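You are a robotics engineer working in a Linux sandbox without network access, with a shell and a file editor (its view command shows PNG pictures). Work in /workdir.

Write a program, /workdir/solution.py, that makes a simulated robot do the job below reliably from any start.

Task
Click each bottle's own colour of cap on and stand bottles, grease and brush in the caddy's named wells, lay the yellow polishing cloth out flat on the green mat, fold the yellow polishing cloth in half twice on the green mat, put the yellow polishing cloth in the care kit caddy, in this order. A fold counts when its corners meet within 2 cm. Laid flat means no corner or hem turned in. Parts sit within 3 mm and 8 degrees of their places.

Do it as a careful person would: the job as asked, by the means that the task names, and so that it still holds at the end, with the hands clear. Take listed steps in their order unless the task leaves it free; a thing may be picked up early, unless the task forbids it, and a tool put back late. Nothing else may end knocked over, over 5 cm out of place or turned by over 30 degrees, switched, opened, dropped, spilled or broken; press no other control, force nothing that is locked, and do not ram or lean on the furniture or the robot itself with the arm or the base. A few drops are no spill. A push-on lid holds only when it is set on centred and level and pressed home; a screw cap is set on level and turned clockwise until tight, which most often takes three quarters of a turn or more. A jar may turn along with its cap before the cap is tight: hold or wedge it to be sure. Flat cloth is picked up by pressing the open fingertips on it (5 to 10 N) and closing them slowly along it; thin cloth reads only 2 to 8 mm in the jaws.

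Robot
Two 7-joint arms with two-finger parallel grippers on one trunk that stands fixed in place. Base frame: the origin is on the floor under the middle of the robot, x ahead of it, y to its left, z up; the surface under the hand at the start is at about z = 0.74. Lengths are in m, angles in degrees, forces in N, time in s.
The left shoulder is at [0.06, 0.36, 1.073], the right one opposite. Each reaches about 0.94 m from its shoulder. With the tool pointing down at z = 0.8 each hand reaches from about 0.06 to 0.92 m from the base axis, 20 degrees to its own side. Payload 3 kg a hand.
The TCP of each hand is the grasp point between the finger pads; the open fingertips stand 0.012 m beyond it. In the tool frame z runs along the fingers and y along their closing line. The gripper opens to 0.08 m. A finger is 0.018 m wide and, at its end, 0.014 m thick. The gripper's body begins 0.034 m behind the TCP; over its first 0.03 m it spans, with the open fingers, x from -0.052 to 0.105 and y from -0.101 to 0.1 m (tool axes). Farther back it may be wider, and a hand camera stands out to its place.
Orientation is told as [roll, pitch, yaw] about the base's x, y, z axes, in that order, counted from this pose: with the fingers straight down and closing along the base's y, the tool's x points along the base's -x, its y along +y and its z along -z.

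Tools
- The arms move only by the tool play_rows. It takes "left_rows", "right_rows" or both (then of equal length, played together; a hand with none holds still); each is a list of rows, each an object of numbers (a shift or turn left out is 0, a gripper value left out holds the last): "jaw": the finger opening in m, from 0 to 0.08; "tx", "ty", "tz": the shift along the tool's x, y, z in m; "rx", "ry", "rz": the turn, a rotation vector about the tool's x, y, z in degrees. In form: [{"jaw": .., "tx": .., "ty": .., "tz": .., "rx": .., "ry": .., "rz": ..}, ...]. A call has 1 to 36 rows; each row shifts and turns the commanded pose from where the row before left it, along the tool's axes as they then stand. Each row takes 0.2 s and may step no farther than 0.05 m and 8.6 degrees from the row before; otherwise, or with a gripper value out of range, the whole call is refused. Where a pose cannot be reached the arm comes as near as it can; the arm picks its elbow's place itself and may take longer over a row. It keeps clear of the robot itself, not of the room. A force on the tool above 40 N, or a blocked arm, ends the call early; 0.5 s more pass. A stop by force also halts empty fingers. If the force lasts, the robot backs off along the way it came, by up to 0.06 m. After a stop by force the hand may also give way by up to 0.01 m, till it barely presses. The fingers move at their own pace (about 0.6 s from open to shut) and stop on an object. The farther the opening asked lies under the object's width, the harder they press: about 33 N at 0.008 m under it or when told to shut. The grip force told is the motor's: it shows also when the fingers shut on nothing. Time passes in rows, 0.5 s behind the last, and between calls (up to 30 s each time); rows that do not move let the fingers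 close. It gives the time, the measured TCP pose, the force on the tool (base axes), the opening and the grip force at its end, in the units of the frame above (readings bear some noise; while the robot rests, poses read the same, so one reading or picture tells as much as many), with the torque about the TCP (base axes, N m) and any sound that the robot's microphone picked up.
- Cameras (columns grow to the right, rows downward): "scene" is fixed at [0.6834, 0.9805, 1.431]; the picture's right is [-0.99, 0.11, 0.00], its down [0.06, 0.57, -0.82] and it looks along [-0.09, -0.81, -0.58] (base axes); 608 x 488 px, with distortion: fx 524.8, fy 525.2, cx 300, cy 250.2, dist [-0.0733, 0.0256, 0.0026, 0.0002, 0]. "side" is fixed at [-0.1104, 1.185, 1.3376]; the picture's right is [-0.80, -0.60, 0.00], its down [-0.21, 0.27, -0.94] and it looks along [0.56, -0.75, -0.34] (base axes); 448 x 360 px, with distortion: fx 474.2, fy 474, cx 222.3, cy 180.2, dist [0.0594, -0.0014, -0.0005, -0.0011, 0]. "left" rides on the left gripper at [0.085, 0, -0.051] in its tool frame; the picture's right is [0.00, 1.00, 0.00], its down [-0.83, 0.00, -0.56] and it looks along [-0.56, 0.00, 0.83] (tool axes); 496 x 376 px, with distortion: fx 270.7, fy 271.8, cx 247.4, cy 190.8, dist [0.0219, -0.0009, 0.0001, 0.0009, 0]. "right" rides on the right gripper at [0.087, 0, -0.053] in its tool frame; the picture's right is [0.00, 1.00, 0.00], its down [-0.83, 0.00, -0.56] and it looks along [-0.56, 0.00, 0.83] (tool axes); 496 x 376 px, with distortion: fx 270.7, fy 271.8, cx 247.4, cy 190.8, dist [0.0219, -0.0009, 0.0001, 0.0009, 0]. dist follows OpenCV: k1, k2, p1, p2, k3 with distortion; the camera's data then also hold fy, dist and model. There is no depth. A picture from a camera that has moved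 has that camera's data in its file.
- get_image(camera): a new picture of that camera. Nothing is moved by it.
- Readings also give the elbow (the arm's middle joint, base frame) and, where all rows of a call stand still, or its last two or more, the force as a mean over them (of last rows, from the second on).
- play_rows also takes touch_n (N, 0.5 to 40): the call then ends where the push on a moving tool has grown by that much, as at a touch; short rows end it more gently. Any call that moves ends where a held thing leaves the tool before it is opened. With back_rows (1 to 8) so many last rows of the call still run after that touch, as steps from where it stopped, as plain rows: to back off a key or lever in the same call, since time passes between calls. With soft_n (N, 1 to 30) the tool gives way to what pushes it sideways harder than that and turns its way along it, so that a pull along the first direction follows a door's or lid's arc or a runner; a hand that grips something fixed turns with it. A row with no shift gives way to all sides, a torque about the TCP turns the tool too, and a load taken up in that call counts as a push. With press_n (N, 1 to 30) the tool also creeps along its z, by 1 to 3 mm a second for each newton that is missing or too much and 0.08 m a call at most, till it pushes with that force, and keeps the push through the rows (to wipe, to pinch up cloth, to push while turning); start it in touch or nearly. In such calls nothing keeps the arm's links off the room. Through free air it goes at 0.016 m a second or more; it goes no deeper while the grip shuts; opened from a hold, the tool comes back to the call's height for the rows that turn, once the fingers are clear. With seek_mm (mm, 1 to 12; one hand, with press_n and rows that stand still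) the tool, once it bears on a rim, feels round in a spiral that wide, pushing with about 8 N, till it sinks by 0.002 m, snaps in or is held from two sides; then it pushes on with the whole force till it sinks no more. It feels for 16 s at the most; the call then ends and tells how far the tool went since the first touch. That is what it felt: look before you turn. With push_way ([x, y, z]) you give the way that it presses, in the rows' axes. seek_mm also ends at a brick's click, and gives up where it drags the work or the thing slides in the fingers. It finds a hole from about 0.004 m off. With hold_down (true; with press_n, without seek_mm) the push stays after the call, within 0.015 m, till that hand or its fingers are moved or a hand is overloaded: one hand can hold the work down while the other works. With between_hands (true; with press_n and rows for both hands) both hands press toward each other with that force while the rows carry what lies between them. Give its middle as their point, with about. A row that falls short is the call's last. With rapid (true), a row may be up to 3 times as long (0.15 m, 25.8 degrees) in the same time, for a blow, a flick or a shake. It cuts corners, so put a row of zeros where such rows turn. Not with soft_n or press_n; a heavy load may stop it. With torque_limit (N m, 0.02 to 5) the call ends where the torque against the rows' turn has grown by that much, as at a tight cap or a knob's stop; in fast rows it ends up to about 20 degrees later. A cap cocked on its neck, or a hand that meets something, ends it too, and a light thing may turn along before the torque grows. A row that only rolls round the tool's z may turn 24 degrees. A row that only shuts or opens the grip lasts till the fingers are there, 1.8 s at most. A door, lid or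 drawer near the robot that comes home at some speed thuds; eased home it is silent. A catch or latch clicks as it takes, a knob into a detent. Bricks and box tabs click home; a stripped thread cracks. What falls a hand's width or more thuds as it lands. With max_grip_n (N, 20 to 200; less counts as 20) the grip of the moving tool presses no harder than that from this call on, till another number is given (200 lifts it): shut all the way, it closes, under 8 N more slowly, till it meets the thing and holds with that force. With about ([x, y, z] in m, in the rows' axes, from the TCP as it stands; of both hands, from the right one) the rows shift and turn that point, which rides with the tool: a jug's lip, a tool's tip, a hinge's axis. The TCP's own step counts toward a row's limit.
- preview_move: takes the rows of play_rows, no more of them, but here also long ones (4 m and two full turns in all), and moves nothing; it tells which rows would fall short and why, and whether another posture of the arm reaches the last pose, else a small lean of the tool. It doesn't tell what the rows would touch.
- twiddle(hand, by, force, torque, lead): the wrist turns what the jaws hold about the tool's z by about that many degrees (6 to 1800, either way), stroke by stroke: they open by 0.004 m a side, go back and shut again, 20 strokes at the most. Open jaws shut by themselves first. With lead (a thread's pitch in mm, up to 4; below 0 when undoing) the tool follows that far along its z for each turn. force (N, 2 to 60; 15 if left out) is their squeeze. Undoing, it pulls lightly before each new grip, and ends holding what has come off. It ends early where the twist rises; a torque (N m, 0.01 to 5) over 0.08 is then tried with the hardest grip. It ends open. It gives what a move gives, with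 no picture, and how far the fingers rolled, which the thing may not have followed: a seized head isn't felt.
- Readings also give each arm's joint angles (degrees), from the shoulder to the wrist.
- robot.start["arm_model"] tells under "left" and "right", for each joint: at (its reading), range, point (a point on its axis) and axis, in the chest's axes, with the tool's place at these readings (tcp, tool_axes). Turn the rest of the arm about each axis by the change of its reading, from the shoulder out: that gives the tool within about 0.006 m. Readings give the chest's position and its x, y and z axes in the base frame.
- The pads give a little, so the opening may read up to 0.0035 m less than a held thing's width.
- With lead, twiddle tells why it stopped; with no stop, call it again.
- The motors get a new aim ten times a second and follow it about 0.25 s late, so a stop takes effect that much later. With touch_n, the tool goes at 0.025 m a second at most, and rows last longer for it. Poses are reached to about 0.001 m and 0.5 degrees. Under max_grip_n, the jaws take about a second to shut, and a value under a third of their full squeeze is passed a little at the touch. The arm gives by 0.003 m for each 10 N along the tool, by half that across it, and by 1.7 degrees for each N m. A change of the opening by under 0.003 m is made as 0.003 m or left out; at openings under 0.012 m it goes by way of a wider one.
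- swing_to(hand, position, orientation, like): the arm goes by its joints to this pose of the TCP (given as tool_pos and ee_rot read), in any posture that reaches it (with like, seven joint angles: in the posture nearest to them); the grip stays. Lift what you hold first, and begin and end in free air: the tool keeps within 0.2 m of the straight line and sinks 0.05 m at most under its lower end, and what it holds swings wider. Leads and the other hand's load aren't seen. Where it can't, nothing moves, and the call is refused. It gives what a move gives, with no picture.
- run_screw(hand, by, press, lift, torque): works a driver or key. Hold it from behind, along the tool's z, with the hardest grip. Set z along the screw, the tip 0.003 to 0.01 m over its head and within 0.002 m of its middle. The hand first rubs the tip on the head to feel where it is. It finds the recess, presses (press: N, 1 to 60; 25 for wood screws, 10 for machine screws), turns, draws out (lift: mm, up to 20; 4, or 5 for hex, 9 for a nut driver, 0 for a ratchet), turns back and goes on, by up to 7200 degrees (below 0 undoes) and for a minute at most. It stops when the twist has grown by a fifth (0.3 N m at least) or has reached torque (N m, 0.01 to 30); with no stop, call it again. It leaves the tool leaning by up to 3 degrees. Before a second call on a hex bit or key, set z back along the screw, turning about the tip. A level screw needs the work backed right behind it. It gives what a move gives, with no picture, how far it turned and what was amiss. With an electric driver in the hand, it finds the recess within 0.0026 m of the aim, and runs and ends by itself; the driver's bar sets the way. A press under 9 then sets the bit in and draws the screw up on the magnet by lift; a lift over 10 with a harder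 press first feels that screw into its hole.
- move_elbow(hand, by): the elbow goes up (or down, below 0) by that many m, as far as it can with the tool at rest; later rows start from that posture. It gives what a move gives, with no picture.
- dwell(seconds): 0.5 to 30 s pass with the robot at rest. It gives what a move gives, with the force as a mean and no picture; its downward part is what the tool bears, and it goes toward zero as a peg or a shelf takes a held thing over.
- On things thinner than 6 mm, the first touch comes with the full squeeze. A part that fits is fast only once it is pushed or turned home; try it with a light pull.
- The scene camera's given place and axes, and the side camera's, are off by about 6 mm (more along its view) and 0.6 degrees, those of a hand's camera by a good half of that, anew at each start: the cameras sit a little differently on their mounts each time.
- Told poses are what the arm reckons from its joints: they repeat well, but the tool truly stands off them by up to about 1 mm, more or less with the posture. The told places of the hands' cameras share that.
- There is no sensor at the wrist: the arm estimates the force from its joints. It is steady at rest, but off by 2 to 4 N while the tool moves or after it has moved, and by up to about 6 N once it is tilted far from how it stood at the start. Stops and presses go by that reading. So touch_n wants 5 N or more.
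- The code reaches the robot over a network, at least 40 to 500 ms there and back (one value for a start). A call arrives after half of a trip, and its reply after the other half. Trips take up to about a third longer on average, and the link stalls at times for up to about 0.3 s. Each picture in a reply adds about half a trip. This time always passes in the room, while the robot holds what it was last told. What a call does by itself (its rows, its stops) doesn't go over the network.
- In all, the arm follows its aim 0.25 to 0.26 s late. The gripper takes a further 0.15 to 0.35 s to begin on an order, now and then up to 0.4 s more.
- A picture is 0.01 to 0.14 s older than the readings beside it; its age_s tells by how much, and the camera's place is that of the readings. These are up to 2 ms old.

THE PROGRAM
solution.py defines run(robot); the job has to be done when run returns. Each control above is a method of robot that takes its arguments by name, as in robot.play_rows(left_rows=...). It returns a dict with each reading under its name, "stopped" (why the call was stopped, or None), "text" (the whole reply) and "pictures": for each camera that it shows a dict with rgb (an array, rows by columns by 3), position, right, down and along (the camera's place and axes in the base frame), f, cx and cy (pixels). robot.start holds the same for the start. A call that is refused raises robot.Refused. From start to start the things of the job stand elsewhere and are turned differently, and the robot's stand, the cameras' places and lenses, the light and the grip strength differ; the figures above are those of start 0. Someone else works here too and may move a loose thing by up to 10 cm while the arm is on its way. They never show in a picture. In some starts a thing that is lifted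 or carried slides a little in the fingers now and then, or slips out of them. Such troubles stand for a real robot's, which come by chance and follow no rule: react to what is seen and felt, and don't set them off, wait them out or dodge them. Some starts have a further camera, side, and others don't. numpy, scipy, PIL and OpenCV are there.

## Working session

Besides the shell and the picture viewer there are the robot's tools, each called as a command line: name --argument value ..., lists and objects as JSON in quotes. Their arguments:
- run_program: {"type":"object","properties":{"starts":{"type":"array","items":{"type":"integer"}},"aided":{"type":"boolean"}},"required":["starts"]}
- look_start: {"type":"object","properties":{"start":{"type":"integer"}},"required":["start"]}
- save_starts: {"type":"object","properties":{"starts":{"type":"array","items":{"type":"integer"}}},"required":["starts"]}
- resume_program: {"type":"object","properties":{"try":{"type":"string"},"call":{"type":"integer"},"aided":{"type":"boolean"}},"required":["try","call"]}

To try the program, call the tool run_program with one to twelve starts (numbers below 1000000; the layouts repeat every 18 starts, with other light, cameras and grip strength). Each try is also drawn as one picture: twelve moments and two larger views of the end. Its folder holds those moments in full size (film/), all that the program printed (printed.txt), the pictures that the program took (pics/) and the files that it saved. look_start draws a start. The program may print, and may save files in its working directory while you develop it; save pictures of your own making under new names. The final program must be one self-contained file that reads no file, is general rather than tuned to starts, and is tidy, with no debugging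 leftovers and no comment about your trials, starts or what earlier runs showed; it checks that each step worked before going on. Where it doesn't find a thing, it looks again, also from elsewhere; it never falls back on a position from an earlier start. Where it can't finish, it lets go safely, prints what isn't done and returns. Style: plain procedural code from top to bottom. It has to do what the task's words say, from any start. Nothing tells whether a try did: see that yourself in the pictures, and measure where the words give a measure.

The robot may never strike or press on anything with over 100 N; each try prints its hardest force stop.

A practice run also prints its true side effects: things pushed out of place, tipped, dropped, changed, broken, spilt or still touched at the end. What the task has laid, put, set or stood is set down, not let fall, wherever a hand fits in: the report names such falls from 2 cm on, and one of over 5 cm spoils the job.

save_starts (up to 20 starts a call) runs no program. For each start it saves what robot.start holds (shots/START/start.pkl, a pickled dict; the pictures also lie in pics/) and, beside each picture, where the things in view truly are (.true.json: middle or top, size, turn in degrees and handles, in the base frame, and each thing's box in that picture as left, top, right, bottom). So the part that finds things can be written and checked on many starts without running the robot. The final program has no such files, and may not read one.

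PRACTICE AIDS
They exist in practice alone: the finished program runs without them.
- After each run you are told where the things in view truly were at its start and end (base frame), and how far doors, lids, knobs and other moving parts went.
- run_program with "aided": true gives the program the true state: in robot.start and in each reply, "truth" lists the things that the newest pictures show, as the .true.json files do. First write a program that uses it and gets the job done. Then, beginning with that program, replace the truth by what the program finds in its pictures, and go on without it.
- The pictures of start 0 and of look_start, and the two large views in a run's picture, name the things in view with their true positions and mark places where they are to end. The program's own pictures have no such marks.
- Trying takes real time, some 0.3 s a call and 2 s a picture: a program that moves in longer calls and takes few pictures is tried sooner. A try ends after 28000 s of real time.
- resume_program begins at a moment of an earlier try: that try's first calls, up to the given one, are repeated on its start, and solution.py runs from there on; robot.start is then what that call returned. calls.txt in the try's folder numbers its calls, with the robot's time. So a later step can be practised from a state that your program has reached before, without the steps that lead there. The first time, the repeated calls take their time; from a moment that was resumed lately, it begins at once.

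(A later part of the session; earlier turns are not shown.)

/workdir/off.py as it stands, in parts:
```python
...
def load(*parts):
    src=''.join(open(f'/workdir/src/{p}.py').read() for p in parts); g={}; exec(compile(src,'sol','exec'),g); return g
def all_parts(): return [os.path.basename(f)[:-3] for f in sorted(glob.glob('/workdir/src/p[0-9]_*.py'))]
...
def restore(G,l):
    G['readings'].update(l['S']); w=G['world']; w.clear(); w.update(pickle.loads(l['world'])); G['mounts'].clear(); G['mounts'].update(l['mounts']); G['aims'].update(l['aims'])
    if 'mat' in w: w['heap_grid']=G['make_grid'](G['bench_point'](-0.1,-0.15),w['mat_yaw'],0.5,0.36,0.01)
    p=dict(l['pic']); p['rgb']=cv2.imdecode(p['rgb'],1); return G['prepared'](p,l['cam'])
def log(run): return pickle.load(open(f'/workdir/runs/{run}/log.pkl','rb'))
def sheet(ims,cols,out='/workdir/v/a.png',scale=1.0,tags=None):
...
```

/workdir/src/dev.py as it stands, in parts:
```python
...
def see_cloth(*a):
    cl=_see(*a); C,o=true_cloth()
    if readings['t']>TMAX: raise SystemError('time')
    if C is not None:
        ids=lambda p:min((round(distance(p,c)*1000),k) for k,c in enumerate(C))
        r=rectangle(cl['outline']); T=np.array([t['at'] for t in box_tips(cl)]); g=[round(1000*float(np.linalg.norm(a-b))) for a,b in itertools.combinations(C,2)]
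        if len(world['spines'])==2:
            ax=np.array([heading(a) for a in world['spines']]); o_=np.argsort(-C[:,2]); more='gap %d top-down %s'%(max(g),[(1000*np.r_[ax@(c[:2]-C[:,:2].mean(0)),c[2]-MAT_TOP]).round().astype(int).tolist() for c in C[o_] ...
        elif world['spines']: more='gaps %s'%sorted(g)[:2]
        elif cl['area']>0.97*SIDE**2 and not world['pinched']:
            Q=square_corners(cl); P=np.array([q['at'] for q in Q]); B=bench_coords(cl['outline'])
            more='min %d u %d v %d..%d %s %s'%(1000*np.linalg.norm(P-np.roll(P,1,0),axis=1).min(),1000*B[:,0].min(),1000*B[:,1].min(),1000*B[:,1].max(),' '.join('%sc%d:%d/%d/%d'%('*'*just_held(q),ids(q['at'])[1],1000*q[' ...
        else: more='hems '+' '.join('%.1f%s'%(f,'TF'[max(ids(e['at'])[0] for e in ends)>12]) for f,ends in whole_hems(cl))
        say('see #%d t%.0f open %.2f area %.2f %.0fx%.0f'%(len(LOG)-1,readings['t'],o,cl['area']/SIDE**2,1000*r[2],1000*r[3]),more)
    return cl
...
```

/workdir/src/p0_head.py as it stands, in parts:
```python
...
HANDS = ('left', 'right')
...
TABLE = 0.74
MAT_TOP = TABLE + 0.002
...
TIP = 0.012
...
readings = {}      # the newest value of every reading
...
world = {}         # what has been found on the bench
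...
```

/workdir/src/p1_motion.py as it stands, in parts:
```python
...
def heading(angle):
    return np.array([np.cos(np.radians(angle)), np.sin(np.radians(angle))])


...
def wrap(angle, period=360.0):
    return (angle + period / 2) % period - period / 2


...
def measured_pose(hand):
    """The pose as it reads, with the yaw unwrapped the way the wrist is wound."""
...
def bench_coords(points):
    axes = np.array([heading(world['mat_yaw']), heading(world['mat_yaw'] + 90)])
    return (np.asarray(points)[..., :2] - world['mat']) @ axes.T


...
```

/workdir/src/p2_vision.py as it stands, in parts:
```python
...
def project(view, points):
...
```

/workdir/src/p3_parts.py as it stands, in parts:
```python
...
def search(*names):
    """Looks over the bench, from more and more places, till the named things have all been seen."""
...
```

View /workdir/v/a.png

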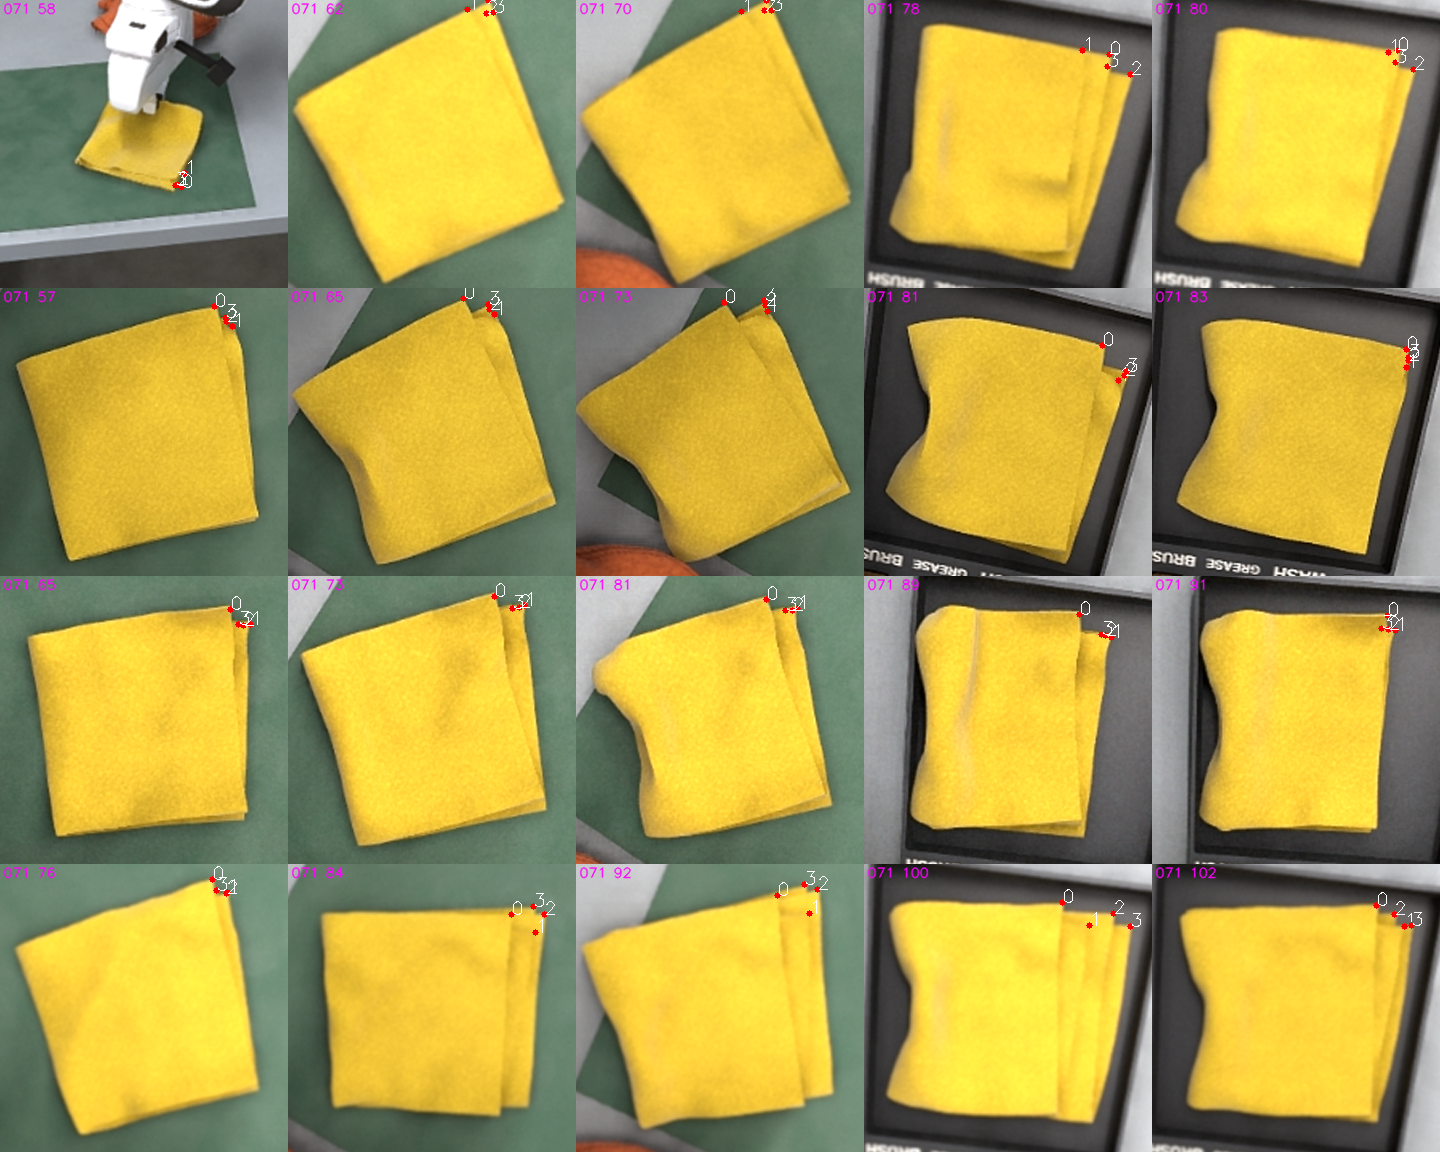

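```bash
cd /workdir; cat > t52.py <<'E'
from off import *
import sys
G=load(*all_parts()); globals().update(G)
for run in sys.argv[1:]:
    L=log(run); restore(G,L[-1]); C=pickle.load(open(f'runs/{run}/calls.pkl','rb'))
    for c in C:
        if 'pull_back' in c['by'] and 'see_cloth' not in c['by'] and 'travel' not in c['by']:
            readings.update(c['S']); h='left'; p=measured_pose(h)
            print(c['n'],c['S']['t'],c['a'],(1000*bench_coords(p)).round(),'tip %.1f'%(1000*(p[2]-TIP-TABLE)),'yaw %.0f'%(p[3]-world['mat_yaw']),p[4:].round(),np.round(c['S'][h+'_force'],1),(c['S']['stopped'] or '')[:20])
E
python3 t52.py 071_start15 071_start16
```

```text
66 562.1 {'left_rows': 2} [-134.  -34.] tip 16.8 yaw -135 [-0. -0.] [-0.2  0.8  0.9] 
66 564.2 {'left_rows': 7, 'touch_n': 5} [-134.  -34.] tip 6.2 yaw -135 [-0.  0.] [-3.5  0.6  0.3] stopped in row 7 (le
66 565.6 {'left_rows': 4} [-123.  -22.] tip 6.2 yaw -135 [-0.  0.] [ 0.9 -2.1  1.2] 
66 567.0 {'left_rows': 4} [-123.  -22.] tip 147.0 yaw -135 [-0.  0.] [ 0.   0.7 -1.4] 
74 604.2 {'left_rows': 2} [-160.  -86.] tip 15.4 yaw -135 [-0.  0.] [ 0.1  1.  -0.2] 
74 606.4 {'left_rows': 7, 'touch_n': 5} [-159.  -86.] tip 6.0 yaw -135 [-0. -0.] [0.  1.8 1.4] stopped in row 7 (le
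74 608.1 {'left_rows': 5} [-142.  -67.] tip 5.8 yaw -135 [-0. -0.] [ 0.1 -1.2  2.7] 
74 609.5 {'left_rows': 4} [-141.  -68.] tip 147.1 yaw -135 [-0. -0.] [ 0.2  0.8 -0.9] 
82 655.4 {'left_rows': 2} [-414.   45.] tip 17.3 yaw -16 [-0.  0.] [ 0.7  0.7 -0.5] 
82 657.5 {'left_rows': 7, 'touch_n': 5} [-414.   45.] tip 8.5 yaw -17 [ 0. -0.] [-1.1  1.9  1.7] stopped in row 7 (le
82 659.1 {'left_rows': 5} [-395.   39.] tip 8.7 yaw -17 [ 0. -0.] [-1.6  0.1  0.5] 
82 660.6 {'left_rows': 4} [-393.   40.] tip 147.0 yaw -17 [ 0. -0.] [-0.4  0.7 -1.4] 
74 725.8 {'left_rows': 2} [-116.  -10.] tip 15.2 yaw -135 [-0.  0.] [-2.1  0.1 -1.6] 
74 728.1 {'left_rows': 7, 'touch_n': 5} [-115.  -10.] tip 5.1 yaw -135 [-0. -0.] [-2.1 -1.1  1.4] stopped in row 7 (le
74 729.4 {'left_rows': 3} [-105.    1.] tip 4.9 yaw -134 [ 0. -0.] [-2.4  0.7  1.6] 
74 730.9 {'left_rows': 4} [-105.   -0.] tip 147.4 yaw -135 [-0.  0.] [-2.   0.4 -0.5] 
82 774.5 {'left_rows': 2} [-138.  -42.] tip 15.7 yaw -135 [0. 0.] [-2.2  0.9 -1.4] 
82 776.8 {'left_rows': 7, 'touch_n': 5} [-137.  -42.] tip 4.9 yaw -135 [-0. -0.] [-2.1  0.5  1.8] stopped in row 7 (le
82 778.1 {'left_rows': 3} [-128.  -33.] tip 4.7 yaw -135 [-0. -0.] [-0.8 -1.5 -0.1] 
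82 779.6 {'left_rows': 4} [-129.  -31.] tip 147.6 yaw -135 [-0. -0.] [-2.7  1.  -1.4] 
90 828.2 {'left_rows': 2} [-442.   55.] tip 18.2 yaw -3 [0. 0.] [-3.5  1.1  0. ] 
90 830.5 {'left_rows': 7, 'touch_n': 5} [-441.   54.] tip 6.8 yaw -4 [-0. -0.] [-1.4 -0.2  1.1] stopped in row 7 (le
90 832.0 {'left_rows': 4} [-425.   53.] tip 6.9 yaw -4 [-0. -0.] [-2.6 -1.3  2.4] 
90 833.9 {'left_rows': 4} [-424.   52.] tip 147.7 yaw -4 [0. 0.] [-0.6  0.6 -0.9] 
```

```bash
cd /workdir; cat > t53.py <<'E'
from off import *
import sys
G=load(*all_parts()); globals().update(G)
for spec in sys.argv[1:]:
    run,ks=spec.split(':'); L=log(run); restore(G,L[-1])
    for k in map(int,ks.split(',')):
        t=[t for t in L[k]['truth'] if t['name']=='yellow polishing cloth'][0]; C=np.array(t['own_corners'])
        print(run,k,(1000*bench_coords(C)).round().astype(int).tolist(),(1000*bench_coords(np.array(t['centre']))).round())
E
python3 t53.py 071_start15:64,66,72,74,80,82 071_start16:72,74,80,82,88,90 071_start11:61,63,69,71,77,79 071_start14:99,101 071_start12:78,80
```

```text
071_start15 64 [[-171, 46], [-150, 50], [-155, 52], [-157, 54]] [-137.  -36.]
071_start15 66 [[-161, 57], [-139, 61], [-144, 63], [-146, 65]] [-127.  -26.]
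071_start15 72 [[-205, -12], [-180, -2], [-183, 1], [-185, 4]] [-166.  -88.]
071_start15 74 [[-188, 6], [-163, 15], [-166, 20], [-169, 21]] [-149.  -71.]
071_start15 80 [[-368, 120], [-353, 102], [-349, 106], [-347, 109]] [-417.   49.]
071_start15 82 [[-352, 111], [-349, 101], [-347, 106], [-347, 108]] [-414.   47.]
071_start16 72 [[-137, 71], [-119, 78], [-120, 77], [-124, 75]] [-117.  -13.]
071_start16 74 [[-127, 80], [-109, 88], [-111, 86], [-114, 85]] [-108.   -4.]
071_start16 80 [[-161, 38], [-143, 46], [-145, 44], [-149, 42]] [-138.  -45.]
071_start16 82 [[-151, 46], [-134, 54], [-135, 52], [-139, 51]] [-129.  -37.]
071_start16 88 [[-408, 127], [-387, 117], [-390, 119], [-392, 120]] [-448.   54.]
071_start16 90 [[-393, 124], [-385, 118], [-388, 119], [-392, 120]] [-446.   54.]
071_start11 61 [[-148, 74], [-154, 60], [-144, 67], [-142, 70]] [-120.  -20.]
071_start11 63 [[-139, 81], [-146, 69], [-134, 76], [-132, 79]] [-110.  -12.]
071_start11 69 [[-172, 13], [-180, -2], [-169, 8], [-166, 10]] [-146.  -81.]
071_start11 71 [[-161, 25], [-169, 9], [-159, 20], [-155, 21]] [-135.  -70.]
071_start11 77 [[-370, 118], [-388, 116], [-354, 108], [-370, 111]] [-432.   49.]
071_start11 79 [[-366, 117], [-373, 114], [-353, 107], [-366, 110]] [-427.   48.]
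071_start14 99 [[-393, 128], [-375, 117], [-360, 126], [-347, 120]] [-429.   56.]
071_start14 101 [[-372, 129], [-353, 119], [-359, 127], [-347, 121]] [-419.   56.]
071_start12 78 [[-371, 114], [-372, 112], [-390, 124], [-364, 113]] [-434.   51.]
071_start12 80 [[-354, 107], [-355, 107], [-370, 119], [-364, 113]] [-425.   48.]
```

```bash
cd /workdir; for f in runs/07[01]_start*/out.txt; do grep -E "C\| (see|fold_)" $f | sed 's/^ *C| //' | awk -v n=$(echo $f | cut -c6-16) '/^fold_once/{o=prev} /^fold_twice/{g=prev; w=1} /top-down/&&w{split(o,a," v "); sub(/^[^ ]* /,"",a[2]); sub(/.*gaps/,"",g); s=$0; sub(/.* gap /,"gap ",s); gsub(/, /,",",s); print n, a[2], g, s; w=0} {prev=$0}' | sed 's/OPEN//; s/top-down//'; done
```

```text
070_start18 c1:7/5/1 *c2:3/7/11 *c3:6/7/5 c0:3/2/3   [5, 6] gap 20  [[3,-1,20],[-9,8,15],[6,-5,12],[1,-1,8]]
070_start19 c3:5/6/1 *c2:4/11/15 *c1:3/1/1 c0:5/5/1   [3, 5] gap 18  [[3,-7,7],[3,-2,5],[-7,7,1],[1,1,1]]
070_start19 c3:7/6/1 c0:6/6/1 *c1:3/7/15 *c2:3/5/11   [11, 16] gap 84  [[46,-23,6],[-21,3,3],[4,7,1],[-29,14,1]]
070_start20 c2:6/5/1 *c1:4/5/11 *c0:7/16/17 c3:6/5/1   [5, 9] gap 11  [[-1,5,6],[-1,-5,4],[1,-5,3],[0,6,1]]
070_start21 c2:4/3/1 *c3:7/8/3 *c0:2/2/3 c1:3/2/1   [5, 5] gap 26  [[-8,6,10],[9,-12,3],[0,10,1],[-2,-3,1]]
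070_start21 c3:5/5/2 c0:5/5/2 *c1:1/2/1 *c2:5/3/1   [7, 10] gap 19  [[-4,2,12],[1,-6,2],[4,-7,1],[-2,11,1]]
070_start22 c2:6/4/7 *c1:7/15/17 c0:3/6/4 c3:5/4/1   [6, 13] gap 20  [[-2,-2,16],[1,-1,10],[-7,7,9],[8,-5,4]]
070_start23 c2:4/3/1 *c3:6/3/5 *c0:2/4/9 c1:4/5/1   [6, 10] gap 15  [[-2,5,12],[-2,-3,10],[3,-5,2],[1,2,1]]
070_start23 c0:5/5/1 c1:5/4/2 *c2:4/3/1 *c3:3/11/17   [6, 18] gap 64  [[-15,13,7],[-16,19,2],[2,-4,1],[29,-27,1]]
070_start24 c2:6/6/1 *c3:5/7/1 *c0:3/2/1 c1:7/3/1   [3, 4] gap 11  [[-4,5,6],[-2,-4,5],[1,-2,3],[5,2,1]]
070_start24 c3:3/1/1 c2:5/7/8 *c1:3/6/7 c0:6/15/16   [2, 12] gap 33  [[2,-5,4],[12,-9,4],[-3,0,1],[-11,15,1]]
070_start27 c2:4/3/3 *c3:6/13/18 *c0:4/5/16 c1:7/6/1   [9, 10] gap 16  [[0,-5,15],[0,7,12],[1,-3,7],[0,2,1]]
070_start28 c1:4/4/3 c2:5/5/7 c3:4/13/15 c0:2/2/1   [3, 6] gap 15  [[-1,-1,10],[-6,6,7],[5,-4,3],[1,0,1]]
070_start31 *c1:6/13/15 c0:2/3/1 c3:3/3/3 *c2:6/13/14   [5, 6] gap 12  [[-7,5,5],[2,-2,5],[3,-2,3],[1,-1,1]]
071_start11 c2:6/3/1 *c3:6/4/1 *c0:7/15/16 c1:5/4/1   [7, 11] gap 16  [[-3,7,10],[-4,-2,2],[3,-5,2],[3,0,1]]
071_start12 c3:6/15/22 *c0:1/1/2 *c1:2/6/11 c2:4/4/1   [6, 25] gap 22  [[3,-6,8],[4,-5,1],[-9,11,1],[2,0,1]]
071_start13 c1:6/9/14 c0:3/3/0 *c3:0/4/1 *c2:5/5/1   [5, 17] gap 21  [[4,4,20],[-1,-4,3],[-1,-7,2],[-3,8,1]]
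071_start14 c3:2/0/1 *c2:1/1/8 *c1:6/6/1 c0:4/4/2   [6, 7] gap 14  [[-6,5,8],[3,-4,8],[3,-4,2],[0,2,1]]
071_start15 c3:3/2/4 *c2:3/8/12 *c1:3/8/6 c0:5/4/1   [8, 9] gap 17  [[-5,8,15],[6,-5,10],[2,-2,3],[-1,-2,1]]
071_start16 c0:2/2/9 c3:7/7/1 *c2:3/7/3 *c1:2/4/11   [3, 13] gap 19  [[-6,8,22],[2,-6,14],[2,-3,9],[1,0,6]]
```

```bash
cd /workdir; cat > t54.py <<'E'
import re,glob,sys
for f in sorted(glob.glob(f'runs/{sys.argv[1]}_start*/out.txt')):
    prev=None; n=0
    for l in open(f):
        if 'C| see' in l:
            cur={m[0]:tuple(map(int,m[1:])) for m in re.findall(r'c(\d):(\d+)/(\d+)/(-?\d+)',l)}; k=re.search(r'#(\d+)',l)[1]
            if prev and n and cur:
                print(f[5:16],k,n,' '.join('%s->%s'%(prev[c],cur.get(c)) for c in prev if prev[c][0]>=7 or prev[c]!=cur.get(c) and abs(prev[c][2]-cur.get(c,(0,0,0))[2])>2).replace(', ','/'))
            prev=cur; n=0
        elif 'C| smooth_corner' in l: n+=1
        elif 'C| pinch' in l: prev=None
E
python3 t54.py '07[01]'
```

```text
070_start18 56 2 (10/9/1)->(7/5/1) (8/13/5)->(7/8/4)
070_start18 58 2 (7/5/1)->(7/5/1) (7/8/4)->(6/7/5)
070_start20 90 2 (7/6/1)->(6/5/1) (12/19/16)->(4/5/11) (7/15/17)->(7/16/17) (10/9/1)->(6/5/1)
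070_start21 51 3 (12/18/11)->(8/11/12) (8/14/15)->(2/7/12) (9/15/14)->(2/7/13)
070_start21 53 1 (8/11/12)->(7/11/12)
070_start21 60 1 (8/15/7)->(7/8/3)
070_start21 88 1 (7/7/4)->(6/7/4) (9/9/4)->(8/6/2)
070_start21 90 1 (8/6/2)->(8/6/2)
070_start22 56 2 (10/9/1)->(10/9/1) (10/19/15)->(7/14/12)
070_start22 65 1 (11/25/14)->(7/15/17)
070_start23 79 1 (8/7/2)->(7/7/2)
070_start23 82 1 (7/7/2)->(7/7/2)
070_start24 85 1 (7/10/10)->(5/7/8)
070_start27 77 2 (14/14/1)->(8/8/1) (18/30/17)->(4/13/16)
070_start27 80 1 (8/8/1)->(8/8/1)
070_start27 89 1 (7/6/1)->(7/6/1) (20/40/10)->(6/13/18)
070_start28 79 2 (7/9/10)->(5/5/7) (27/50/17)->(4/13/15)
070_start31 55 1 (11/19/16)->(6/13/15)
071_start12 48 1 (15/26/23)->(2/6/11)
071_start15 50 2 (8/15/14)->(3/8/12) (9/14/7)->(3/8/6)
071_start16 58 1 (10/9/1)->(7/7/1)
071_start29 48 1 (8/6/1)->(8/6/1)
071_start29 50 1 (8/6/1)->(8/6/1)
071_start29 67 1 (9/17/15)->(5/12/15)
071_start30 73 2 (10/10/1)->(6/5/0) (8/15/14)->(2/8/14)
071_start32 56 1 (7/8/3)->(7/8/3)
071_start32 59 1 (7/8/3)->(7/8/3)
071_start32 68 1 (8/13/14)->(5/8/12)
071_start33 48 1 (14/22/16)->(7/13/14)
071_start33 50 1 (7/13/14)->(7/13/14)
071_start33 67 2 (7/7/1)->(6/5/1) (10/17/17)->(4/8/15)
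```

```bash
cd /workdir; cat > t55.py <<'E'
from off import *
import sys
G=load(*all_parts()); globals().update(G)
ims=[];tags=[]
for run in sys.argv[1:]:
    L=log(run)
    for k,l in enumerate(L):
        t=[t for t in l['truth'] or [] if t['name']=='yellow polishing cloth']
        if not t or l['cam'] not in HANDS or t[0]['lies_open']<0.95: continue
        for i,c in enumerate(np.array(t[0]['own_corners'])):
            if c[2]-MAT_TOP>0.009 and np.linalg.norm(c-np.array(l['pic']['position']))<0.3:
                v=restore(G,l); p=project(v,c).ravel()
                if 30<p[0]<460 and 30<p[1]<330:
                    z=240/(2*0.035*270/np.linalg.norm(c-v['at'])); M=np.array([[z,0,120-z*p[0]],[0,z,120-z*p[1]]]); im=cv2.warpAffine(np.clip(v['rgb']*1.1,0,255).astype(np.uint8),M,(240,240),flags=cv2.INTER_CUBIC)
                    cv2.circle(im,(120,120),2,(255,0,0),-1); ims.append(im); tags.append('%s #%d c%d z%d'%(run[9:],k,i,1000*(c[2]-MAT_TOP)))
print(len(ims)); sheet(ims[:18],6,tags=tags)
E
python3 t55.py 071_start29 071_start30 071_start32 071_start33 071_start11 071_start12
```

```text
13
```

View /workdir/v/a.png

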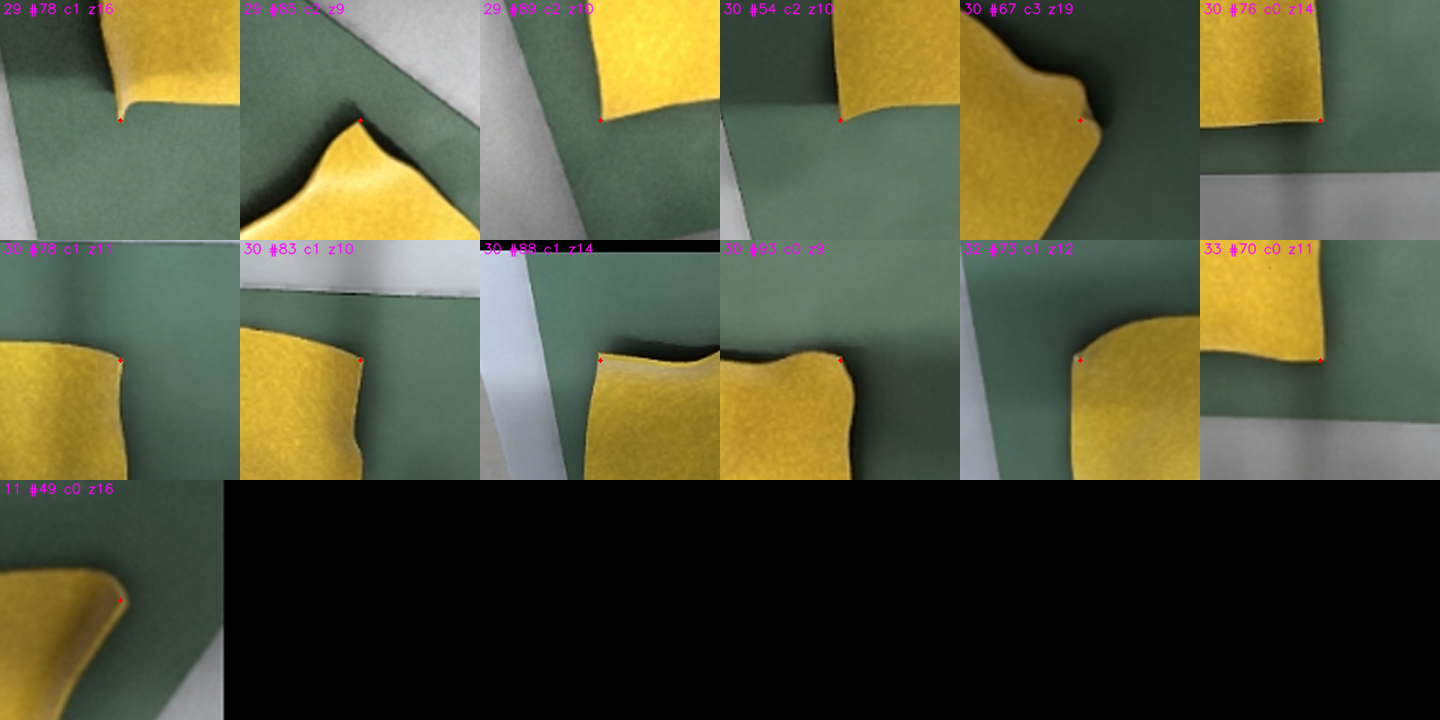

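```bash
cd /workdir; cat src/exp3.py src/exp4.py src/exp5.py | cut -c1-260; for r in 058 059 060 061 062 063; do echo == $r; grep -E "C\|" runs/${r}_start19/out.txt | sed 's/^ *C| //; s/, /,/g' | grep -E "fold|gap|path" | cut -c1-170 | tail -9; done
```

```text
def run(r):
    global robot
    robot = r
    readings.update(robot.start); aims.update({hand: measured_pose(hand) for hand in HANDS})
    world.update(shoulders={hand: np.array(robot.start['arm_model'][hand]['point'][0]) for hand in HANDS}, pinched=set())
    rng = np.random.default_rng(int(abs(readings['left_tool_pos'][0]) * 1e4)); out = []
    import pickle
    still = 'left' if rng.random() < 0.5 else 'right'; mover = OTHER[still]; side = 1 if mover == 'right' else -1
    move(mover, make_pose([0.3, -0.4 * side, 1.1], 0))
    for n in range(9):
        while True:
            base = np.array([rng.uniform(0.42, 0.68), rng.uniform(0.0, 0.35)])
            natural = angle_of(sum(heading(bearing(hand, base)) for hand in HANDS)) - 90
            sweep = dict(base=base, way=0.0, line=natural + rng.uniform(-60, 60), span=0.0, left=(0, 0), right=(180, 0))
            sweep[still] = (sweep[still][0], rng.choice([6, 12, 18, 24]))
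            pose = station(sweep, 0, 0.19)[still]
            if can_reach(still, pose): break
        try: move(still, pose); raise_elbow(still)
        except Trouble: continue
        for m in range(16):
            line = sweep['line'] + rng.uniform(-8, 8); lean = rng.choice([0, 6, 12, 18, 24, 30]); flip = 180 * (rng.random() < 0.15)
            sts = [{still: pose, mover: reaching(mover, at_height(base + side * s * heading(line), pose[2]), line + (sweep[mover][0] + flip) % 360, -side * lean * heading(line))}
                   for s in np.r_[0.3, 0.26, 0.23, np.arange(0.2, 0.02, -0.006)]]
            if not all(can_reach(mover, sts[k][mover]) for k in (0, -1)): continue
            mid = [aims[mover] + (sts[0][mover] - aims[mover]) * f for f in (0.33, 0.66)]
            try: text = robot.preview_move(**{mover + '_rows': rows_through(mover, mid + [p[mover] for p in sts])})['text']
            except robot.Refused as e: text = 'refused ' + str(e)
            out.append((dict(sweep, still=still, joints=readings[still + '_joint angles'], elbow=readings[still + '_elbow']), 0.19, sts, text))
    pickle.dump((out, dict(readings, pictures=None, truth=None), world), open('prev.pkl', 'wb'))
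    print(still, len(out))

DEEP=np.array([(-0.23,0.3),(-0.23,0.12),(-0.16,0.05),(0.09,0.035),(0.125,0.022)])
def hem_pair(cloth,out):
    tips=box_tips(cloth); two=sorted(tips,key=lambda t:-bench_coords(t['at'])@out)[:2]
    return cheapest((c,p,{'left':l,'right':r}) for l,r in (two,two[::-1]) for c,p in pair_options(l,r,0))
def carry(sweep,place):
    now=sweep_of(aims); goal={**sweep,'base':sweep['base']+place[0]*heading(sweep['way']),'way':0.0}
    follow([station({k:now[k]+s*(goal[k]-now[k]) for k in now},0.0,up*place[1]) for s,up in ((0.1,0.4),(0.25,0.7),(0.45,0.95),(0.6,1.0),(0.8,1.0),(1.0,1.0))],step=0.025,rest=2)
def relay(out,path,jaw=0.018,fwd=0):
    cloth=see_cloth(); best=hem_pair(cloth,np.array(out)); say('relay',out,'gap %.3f'%arms_gap(best[1]))
    pinch(*best[1:]); now=sweep_of(aims); line=now['line']+wrap(world['mat_yaw']+180-now['line'])
    sweep={**now,'line':line,'way':world['mat_yaw']-90,'base':bench_point(-0.075,0.0)[:2]}
    for h in HANDS: sweep[h]=np.array([sweep[h][0]+wrap(0,180),0.0])
    sts=[station(sweep,*p) for p in path]; say('side',cloth_side(cloth,aims),'span %.3f'%now['span'],'gaps',[round(arms_gap(s),3) for s in sts],[all(can_reach(h,s[h]) for s in sts) for h in HANDS],sweep['left'],sweep['right'])
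    carry(sweep,path[0]); follow(sts[1:2],step=0.02); held('over'); follow(sts[2:],step=0.015)
    move_hands({h:[shifted(aims[h],*fwd*heading(sweep['way']))] for h in HANDS},jaw=jaw,rest=2)
    move_hands({h:[shifted(aims[h],dz=0.05),lifted(h,aims[h],TRAVEL_Z)] for h in HANDS},step=0.02); world['pinched'].clear(); world['cloth']=sweep['base']
def ex1():
    world['cloth']=bench_point(-0.07,0.0)[:2]
    relay((0,-1),DEEP,0.04); relay((0,1),DEEP,0.04); see_cloth()
def ex2():
    cloth=see_cloth(); hand=weak_hand(); corner=max(cloth['corners'],key=lambda c:bench_coords(c['at'])[1])
    _,pose=cheapest(pinch_options(hand,corner,angle_of(corner['inward']),90)); pinch({hand:pose},{hand:corner})
    y0=aims[hand][3]; off=angle_of(corner['inward'])-y0; say('yaw',y0-world['mat_yaw'],'inward',angle_of(corner['inward'])-world['mat_yaw'])
    P=lambda u,v,up,y:reaching(hand,bench_point(u,v,MAT_TOP+up),y)
    move(hand,reaching(hand,at_height(aims[hand],MAT_TOP+0.48),y0),step=0.025)
    for turn in (0,180,90,270):
        y=yaw_choices(hand,bench_point(-0.2,0),world['mat_yaw']+90+turn-off,360)
        if not y: say('no yaw',turn); continue
        y=y[0]; path=[P(-0.27,0.22,0.44,y),P(-0.2,0.23,0.3,y),P(-0.19,0.23,0.12,y),P(-0.19,0.16,0.05,y),P(-0.21,-0.1,0.035,y),P(-0.22,-0.14,0.025,y)]
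        make_way(hand,path); move(hand,path[0],step=0.025,rest=3); held('hung %d'%turn); move(hand,*path[1:3],step=0.025); move(hand,*path[3:],step=0.015)
        world['cloth']=bench_point(-0.18,0.05)[:2]; see_cloth(); make_way(hand,path); move(hand,P(-0.24,0.0,0.44,y),step=0.025)

def hem_trials(trials):
    cloth=see_cloth(0.4)
    spots=next(fold_lines(cloth))[0]; hand=[h for h in HANDS if spots[h]['kind']=='rim'][0]; spot=spots[hand]
    inw=spot['inward']; along=heading(angle_of(inw)+90); hand='right' if inw@heading(world['mat_yaw'])>0 else 'left'
    yaw=yaw_choices(hand,spot['at'],angle_of(inw),360)[0]
    park(OTHER[hand],[make_pose(at_height(spot['at'],0.8),yaw)])
    for k,(off,inset,jaw,press,tilt,slow,grip) in enumerate(trials):
        pose=tilted(at_height(spot['at']+off/1000*along+inset/1000*inw,MAT_TOP+TIP+1e-4*tilt),yaw,tilt)
        start=shifted(pose,*-0.012*tool_axes(pose)[:,2])
        travel(hand,shifted(start,dz=0.02),jaw=jaw/1000); move(hand,start,step=0.01)
        rows=[{'jaw':0.0},{}] if not slow else [{'jaw':float(j)} for j in np.linspace(jaw/1000,0.013,slow+1)[1:]]+[{'jaw':0.0},{}]
        t0=readings['t']
        r=call('play_rows',**{hand+'_rows':[{}]*7+rows},press_n=press,max_grip_n=grip); aims[hand]=measured_pose(hand); p=aims[hand].copy(); w0=width(hand); t1=readings['t']
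        look(hand)
        move(hand,shifted(p,dz=0.035),step=0.02,rest=1); look(hand)
        say('trial',k,(off,inset,jaw,press,tilt,slow,grip),'#%d'%(len(LOG)-1),'w %.1f %.1f z %.1f t %.1f'%(1000*w0,1000*width(hand),1000*(p[2]-MAT_TOP),t1-t0),r['stopped'])
        move(hand,shifted(p,dz=0.002),step=0.02)
        call('play_rows',**{hand+'_rows':[{},{},{'jaw':jaw/1000+0.004},{}]},press_n=5); aims[hand]=measured_pose(hand)
        move(hand,shifted(p,dz=0.03),step=0.02)
    see_cloth(0.4)
== 058
see #0 t515 open 0.51 area 0.54 286x143 gaps [10,274,277,271,275,7]
see #33 t755 open 0.49 area 0.52 285x158 gaps [43,244,269,205,233,36]
== 059
see #0 t515 open 0.51 area 0.54 286x143 gaps [10,274,277,271,275,7]
folded #12 [[0,0,1],[38,48,2],[38,30,1],[3,-6,2]] gaps [61,48,7,18,65,50]
see #13 t568 open 0.30 area 0.32 169x168 gaps [61,48,7,18,65,50]
== 060
see #0 t515 open 0.51 area 0.54 286x143 gaps [10,274,277,271,275,7]
folded #12 [[0,0,2],[7,5,8],[32,8,1],[7,-6,1]] gaps [10,33,9,26,13,29]
see #13 t569 open 0.27 area 0.28 148x147 gaps [10,33,9,26,13,29]
== 061
see #0 t515 open 0.51 area 0.54 286x143 gaps [10,274,277,271,275,7]
folded #12 [[0,0,1],[-3,4,8],[27,-1,1],[4,-10,1]] gaps [9,27,11,31,18,25]
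see #13 t571 open 0.26 area 0.27 148x139 gaps [9,27,11,31,18,25]
see #18 t611 open 0.25 area 0.29 149x147 gaps [8,36,19,39,24,31]
== 062
see #0 t515 open 0.51 area 0.54 286x143 gaps [10,274,277,271,275,7]
sweep span 0.103 base [-0.16  0.  ] way -90 line -180 L[ 0 24] R[180  24] gap 0.012
folded #12 [[0,0,4],[14,-13,-1],[7,-1,8],[-3,6,6]] gaps [20,8,7,16,26,12]
see #13 t575 open 0.28 area 0.29 151x147 gaps [20,8,7,16,26,12]
== 063
see #0 t515 open 0.51 area 0.54 286x143 gaps [10,274,277,271,275,7]
path [(-0.15,0.155,0),(-0.05,0.1,0),(0.07,0.03,0)]
path [(-0.15,0.155,0),(-0.1,0.13,0),(-0.03,0.11,0),(0.07,0.03,0)]
path [(-0.15,0.155,0),(-0.09,0.09,0),(-0.03,0.045,0),(0.07,0.035,0)]
path [(-0.15,0.155,35),(-0.05,0.1,35),(0.03,0.055,35),(0.07,0.035,22)]
folded #30 [[0,0,2],[8,8,8],[19,3,1],[2,-3,1]] gaps [13,20,3,14,14,19]
see #31 t605 open 0.27 area 0.29 150x145 gaps [13,20,3,14,14,19]
```

```bash
cd /workdir; cat > t56.py <<'E'
# layer offsets through both folds
from off import *
import sys,re
G=load(*all_parts()); globals().update(G)
def tc(l):
    t=[t for t in l['truth'] or [] if t['name']=='yellow polishing cloth']; return np.array(t[0]['own_corners']) if t else None
R=[]
for d in sorted(glob.glob(f'runs/{sys.argv[1]}_start*')):
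    run=d[5:]; L=log(run); restore(G,L[-1]); out=open(d+'/out.txt').read().split('\n'); st=0
    for l in out:
        if 'C| fold_once' in l: st=1
        m=re.search(r'C\| (pinch|see) #(\d+)',l); s=re.search(r'C\| sweep .* way (\S+) line (\S+)',l)
        if st==1 and m and m[1]=='pinch':
            k=int(m[2]); A=L[k]['aims']; C=tc(L[k]); x=(A['right']-A['left'])[:2]; side=np.sign(x[0]*(C[:,1]-A['left'][1])-x[1]*(C[:,0]-A['left'][0])); st=2
        elif st==2 and s: sg=np.sign(wrap(float(s[1])-float(s[2]))); Y=side==sg; st=3
        elif st==3 and m and m[1]=='see':
            k=int(m[2]); C1=tc(L[k]); w=pickle.loads(L[k]['world'])
            if not w['spines']: st=0; continue
            b=heading(w['spines'][0]); t=heading(w['spines'][0]+90); top=(C1[:,:2]-C1[:,:2].mean(0))@t>0
            try: ids=[np.flatnonzero((top==T)&(Y==y))[0] for T,y in((1,0),(1,1),(0,1),(0,0))]
            except IndexError: st=0; continue
            f=lambda v:'(%3d,%3d)'%tuple(np.round(1000*np.array(v)))
            d1=(C1[ids[0]]-C1[ids[1]])[:2]; d2=(C1[ids[3]]-C1[ids[2]])[:2]
            pre='F1 top'+f([-d1@t,d1@b])+' bot'+f([d2@t,d2@b])+' z%s'%(1000*(C1[ids,2]-MAT_TOP)).round().astype(int).tolist(); st=4
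        elif st==4 and m and m[1]=='pinch': wd=re.search(r'w(\S+)',l)[1]
        elif st==4 and m and m[1]=='see' and 'top-down' in l:
            k=int(m[2]); C=tc(L[k]); w=pickle.loads(L[k]['world']); ax=np.array([heading(w['spines'][1]),heading(w['spines'][0])]); P=C[ids,:2]@ax.T
            print(run[:3]+run[9:],k,pre.replace(', ',','),'w'+wd,'| top',f(P[0]-P[1]),'bot',f(P[3]-P[2]),'e',f(P[1]-P[2]),'z',str((1000*(C[ids,2]-MAT_TOP)).round().astype(int).tolist()).replace(', ',','),re.search(r'gap \d+',l)[0]); st=0
E
python3 t56.py '0[67][901]'
```

```text
06918 61 F1 top(  0,-1) bot(  1,-13) z[3,1,1,1] w3.5 | top (  7, -3) bot ( 10, -2) e (  2, -4) z [7,4,4,1] gap 12
06918 96 F1 top(  1,-4) bot(  6,-4) z[1,1,1,4] w3.5 | top (  6,  1) bot ( 16, -2) e (  7, -5) z [1,8,10,11] gap 16
06924 54 F1 top(  2,-1) bot( -1,-5) z[3,1,1,1] w2.3 | top ( 52,-24) bot ( 26,-14) e (-22,  9) z [1,9,8,1] gap 58
06927 74 F1 top(  3,-1) bot(  2,-5) z[5,1,1,1] w4.3 | top (  5, -3) bot ( 13, -8) e ( -3,  4) z [1,3,4,2] gap 20
07018 65 F1 top(  3,-6) bot(  4,-4) z[8,7,1,1] w3.7 | top (  9,-12) bot (  4, -5) e (  4, -3) z [15,20,12,8] gap 20
07019 57 F1 top(  0,-3) bot(  4,-2) z[1,1,1,3] w4.1 | top ( 14,-10) bot (  3, -2) e ( -5,  0) z [1,7,5,1] gap 18
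07019 95 F1 top( -6,14) bot(  6,-16) z[4,5,1,1] w4.1 | top ( 11, -8) bot ( 30,-42) e ( 26,-67) z [1,3,6,1] gap 84
07020 97 F1 top(  5, 1) bot( -1,-9) z[3,1,2,3] w3.9 | top ( 10,  0) bot ( 11, -1) e (  0, -2) z [6,4,3,1] gap 11
07021 70 F1 top(  1,-5) bot( -5,-8) z[1,1,9,9] w3.2 | top ( 18,-17) bot ( 13,  2) e ( -9, 11) z [10,3,1,1] gap 26
07021 102 F1 top(  6,-6) bot( -1,-6) z[5,1,1,4] w3.9 | top (  8, -5) bot ( 18, -6) e (  1, -3) z [12,2,1,1] gap 19
07022 72 F1 top(  5,-2) bot( -1,-8) z[5,7,1,11] w3.8 | top (  9, -5) bot ( -4,  7) e ( -1, -3) z [9,16,10,4] gap 20
07023 59 F1 top(  6,-1) bot( -4,-9) z[8,7,4,6] w3.7 | top (  8,  0) bot (  7, -2) e (  2, -5) z [12,10,2,1] gap 15
07023 95 F1 top( -2,-4) bot(  8,-16) z[6,2,1,1] w3.3 | top ( -6,  1) bot ( 23,-27) e ( 46,-45) z [7,2,1,1] gap 64
07024 51 F1 top(  2,-4) bot( -1,-3) z[2,1,1,2] w6.1 | top (  9, -2) bot (  4,  4) e ( -2, -3) z [6,5,3,1] gap 11
07024 92 F1 top(  1,-2) bot(  4,-8) z[2,1,1,8] w3.8 | top ( 20,-13) bot ( -9, 15) e ( -5,  5) z [1,4,1,4] gap 33
07027 96 F1 top( 10,-1) bot( -4,-6) z[4,5,1,7] w4.0 | top ( 12,  0) bot (  5, -1) e ( -2, -1) z [12,15,7,1] gap 16
07028 86 F1 top( -1,-1) bot(  0,-6) z[7,5,1,4] w3.8 | top (  7, -5) bot (  4, -4) e (  3, -6) z [7,10,3,1] gap 15
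07031 62 F1 top( -2,-6) bot( -1,-2) z[2,1,1,6] w3.8 | top (  8, -9) bot (  1, -2) e ( -1, -1) z [5,5,3,1] gap 12
07111 54 F1 top(  8, 1) bot( -4,-6) z[9,1,1,3] w3.4 | top (  9,  1) bot (  5,  0) e (  3, -7) z [10,2,2,1] gap 16
07112 55 F1 top(  4,-5) bot(  6,11) z[2,2,3,24] w3.7 | top ( 17,-12) bot (  5, -2) e ( -1, -1) z [1,8,1,1] gap 22
07113 60 F1 top(  5, 5) bot( -5, 1) z[16,1,1,2] w3.8 | top (  8,  5) bot ( 15, -2) e (  3,  0) z [20,3,2,1] gap 21
07114 76 F1 top( -6,-3) bot(  5,-4) z[4,2,1,2] w3.4 | top (  9, -9) bot (  6, -3) e (  0,  0) z [8,8,2,1] gap 14
07115 57 F1 top( -1,-8) bot( -3,-3) z[10,7,1,9] w4.0 | top ( 12,-11) bot (  0, -3) e ( -3,  4) z [15,10,3,1] gap 17
07116 65 F1 top(  3, 0) bot(  1, 1) z[14,1,1,3] w3.6 | top ( 14, -8) bot (  3, -1) e ( -3,  0) z [22,14,9,6] gap 19
```

```bash
cd /workdir; cat > t57.py <<'E'
# dataset of twice-folded views -> v/packets.pkl
from off import *
import sys,re
G=load(*all_parts()); globals().update(G)
D=[]
for d in sorted(glob.glob('runs/0[67][9012345]_start*')):
    run=d[5:]
    if run<'069': continue
    L=log(run)
    for k,l in enumerate(L):
        if 'see_cloth' not in l['by'] or len(pickle.loads(l['world']).get('spines',[]))!=2: continue
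        t=[t for t in l['truth'] or [] if t['name']=='yellow polishing cloth']
        if not t: continue
        C=np.array(t[0]['own_corners'])
        if max(np.linalg.norm(a-b) for a,b in itertools.combinations(C,2))<0.07 and not (D and D[-1][0]==run and np.abs(D[-1][3]-C).max()<0.0015): D.append((run,k,l,C))
pickle.dump(D,open('v/packets.pkl','wb')); print(len(D))
E
python3 t57.py; sed -n '/^def prepared/,/^def project/p' src/p2_vision.py; sed -n '/^def look_at/,/^def /p' src/p3_parts.py;  sed -n '/^def make_grid/,/^def disc/p' src/p2_vision.py
```

```text
71
def prepared(picture, camera):
    """A picture with its camera's pose as arrays, its colour maps, and the pixels that no finger hides."""
    view = {'camera': camera, 'rgb': balanced(picture['rgb'].astype(np.float32)),
            'told': (np.array(picture['position']), np.array([picture[name] for name in ('right', 'down', 'along')])),
            'lens': np.array([[picture['f'], 0, picture['cx']], [0, picture.get('fy', picture['f']), picture['cy']], [0, 0, 1]]),
            'dist': np.array(picture.get('dist', np.zeros(5)), float)}
    view = mounted(view, mounts.get(camera, np.zeros(6)))
    view.update(colour_maps(view['rgb']), free=np.ones(view['rgb'].shape[:2], np.float32))
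    if camera in HANDS:
        pose = measured_pose(camera)
        for box in hand_boxes(width(camera))[len(HAND_BOXES):]:
            view = hiding(view, box_corners(pose, [box]))
    return view


def hiding(view, points, margin=4):
    """The view without the patch that some points span."""
    free, hull = view['free'].copy(), cv2.convexHull(project(view, points).astype(np.int32))
    cv2.polylines(cv2.fillConvexPoly(free, hull, 0.0), [hull], True, 0.0, 2 * margin)
    return {**view, 'free': free}


def mounted(view, mount):
    """The view with its camera shifted (mm) and turned (degrees) in its own axes."""
    point, axes = view['told']
    turn = Rotation.from_rotvec(mount[3:], degrees=True).as_matrix()
    return {**view, 'at': point + mount[:3] @ axes / 1000, 'axes': turn.T @ axes}


def look(camera):
    return prepared(call('get_image', camera=camera)['pictures'][camera], camera)


def ramp(value, low, high):
    return np.clip((value - low) / (high - low), 0, 1).astype(np.float32)


def balanced(rgb):
    """The picture without the colour cast that its grey things show."""
    pixels = rgb[::4, ::4].reshape(-1, 3)
    top = pixels.max(axis=1)
    grey = (top > 50) & (top < 240) & (pixels.min(axis=1) > 0.68 * top) & (pixels @ [-0.5, 1, -0.5] < 0.07 * top)
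    if grey.sum() < 200:
        return rgb
    cast = np.median(pixels[grey] / pixels[grey].mean(axis=1, keepdims=True), axis=0)
    glare = ramp(rgb.min(axis=2, keepdims=True), 225, 250)
    return rgb / (cast + glare * (cast.min() - cast))


def colour_maps(rgb):
    """For each colour of the job, how surely each pixel has it (0 to 1)."""
    r, g, b = cv2.GaussianBlur(rgb, (0, 0), 0.7).transpose(2, 0, 1)
    top, low = np.maximum(np.maximum(r, g), b) + 10, np.minimum(np.minimum(r, g), b)
    redness = (r - g) / np.maximum(r - b, 1)
    warm = ramp((r - b) / top, 0.25, 0.45)
    greenness = g - (r + b) / 2
    greenish = ramp(greenness / top, 0.07, 0.13) * ramp((g - np.maximum(r, b)) / top, 0.0, 0.06)
    of_mat = greenness[(greenish > 0.9) & (greenness < 0.22 * top)]
    glaring = ramp(greenness / (np.percentile(of_mat, 80) if len(of_mat) > 3000 else 20), 1.25, 1.55)
    return {'blue': ramp((b - np.maximum(r, 0.9 * g)) / np.minimum(top, 150), 0.14, 0.32), 'mat': greenish,
            'green': greenish * np.maximum(ramp(greenness / top, 0.235, 0.3), glaring),
            'yellow': warm * ramp(redness, 0.46, 0.41) * ramp((g - b) / top, 0.22, 0.32),
            'wood': warm * ramp(redness, 0.36, 0.41) * ramp(redness, 0.64, 0.58),
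            'orange': warm * ramp(redness, 0.58, 0.64),
            'grey': ramp((top - 10 - low) / top, 0.3, 0.2), 'light': np.log(low + 10),
            'cream': np.log(low + 10) + 1.5 * np.clip(np.log((r + 10) / (b + 10)), -0.1, 0.1)}


def project(view, points):
def look_at(target, span, hands=HANDS, **choices):
    """Takes a picture of a point with the hand that does it most easily."""
    options = [(option, hand) for hand in hands for option in [viewpoint(hand, target, span, **choices)] if option]
    if not options:
        raise Trouble('no camera can be brought over that place')
    (_, pose), hand = min(options, key=lambda option: option[0][0])
    travel(hand, pose, CARRY_Z if hand in world['held'] else TRAVEL_Z, jaw=None if hand in world['held'] else 0.08)
    return look(hand)


def note_heaps(view):
def make_grid(middle, yaw, half_length, half_width, cell):
    """Level points in rows and columns; the columns advance along the yaw."""
    along, across = (np.arange(-round(half / cell), round(half / cell) + 1) * cell for half in (half_length, half_width))
    return middle[:2] + along[None, :, None] * heading(yaw) + across[:, None, None] * heading(yaw + 90)


def grid_points(grid, cells):
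    return grid[0, 0] + np.asarray(cells, float) @ np.array([grid[0, 1] - grid[0, 0], grid[1, 0] - grid[0, 0]])


def grid_cells(grid, points):
    return (points - grid[0, 0]) @ np.linalg.inv(np.array([grid[0, 1] - grid[0, 0], grid[1, 0] - grid[0, 0]]))


def from_above(view, grid, z, *names):
    """The named maps of a view as they would look from straight above, if all lay on the level z."""
    pixels = project(view, np.dstack([grid, np.full(grid.shape[:2], z)])).astype(np.float32)
    return [cv2.remap(view[name], pixels, None, cv2.INTER_LINEAR) for name in names]


def disc(radius):
```

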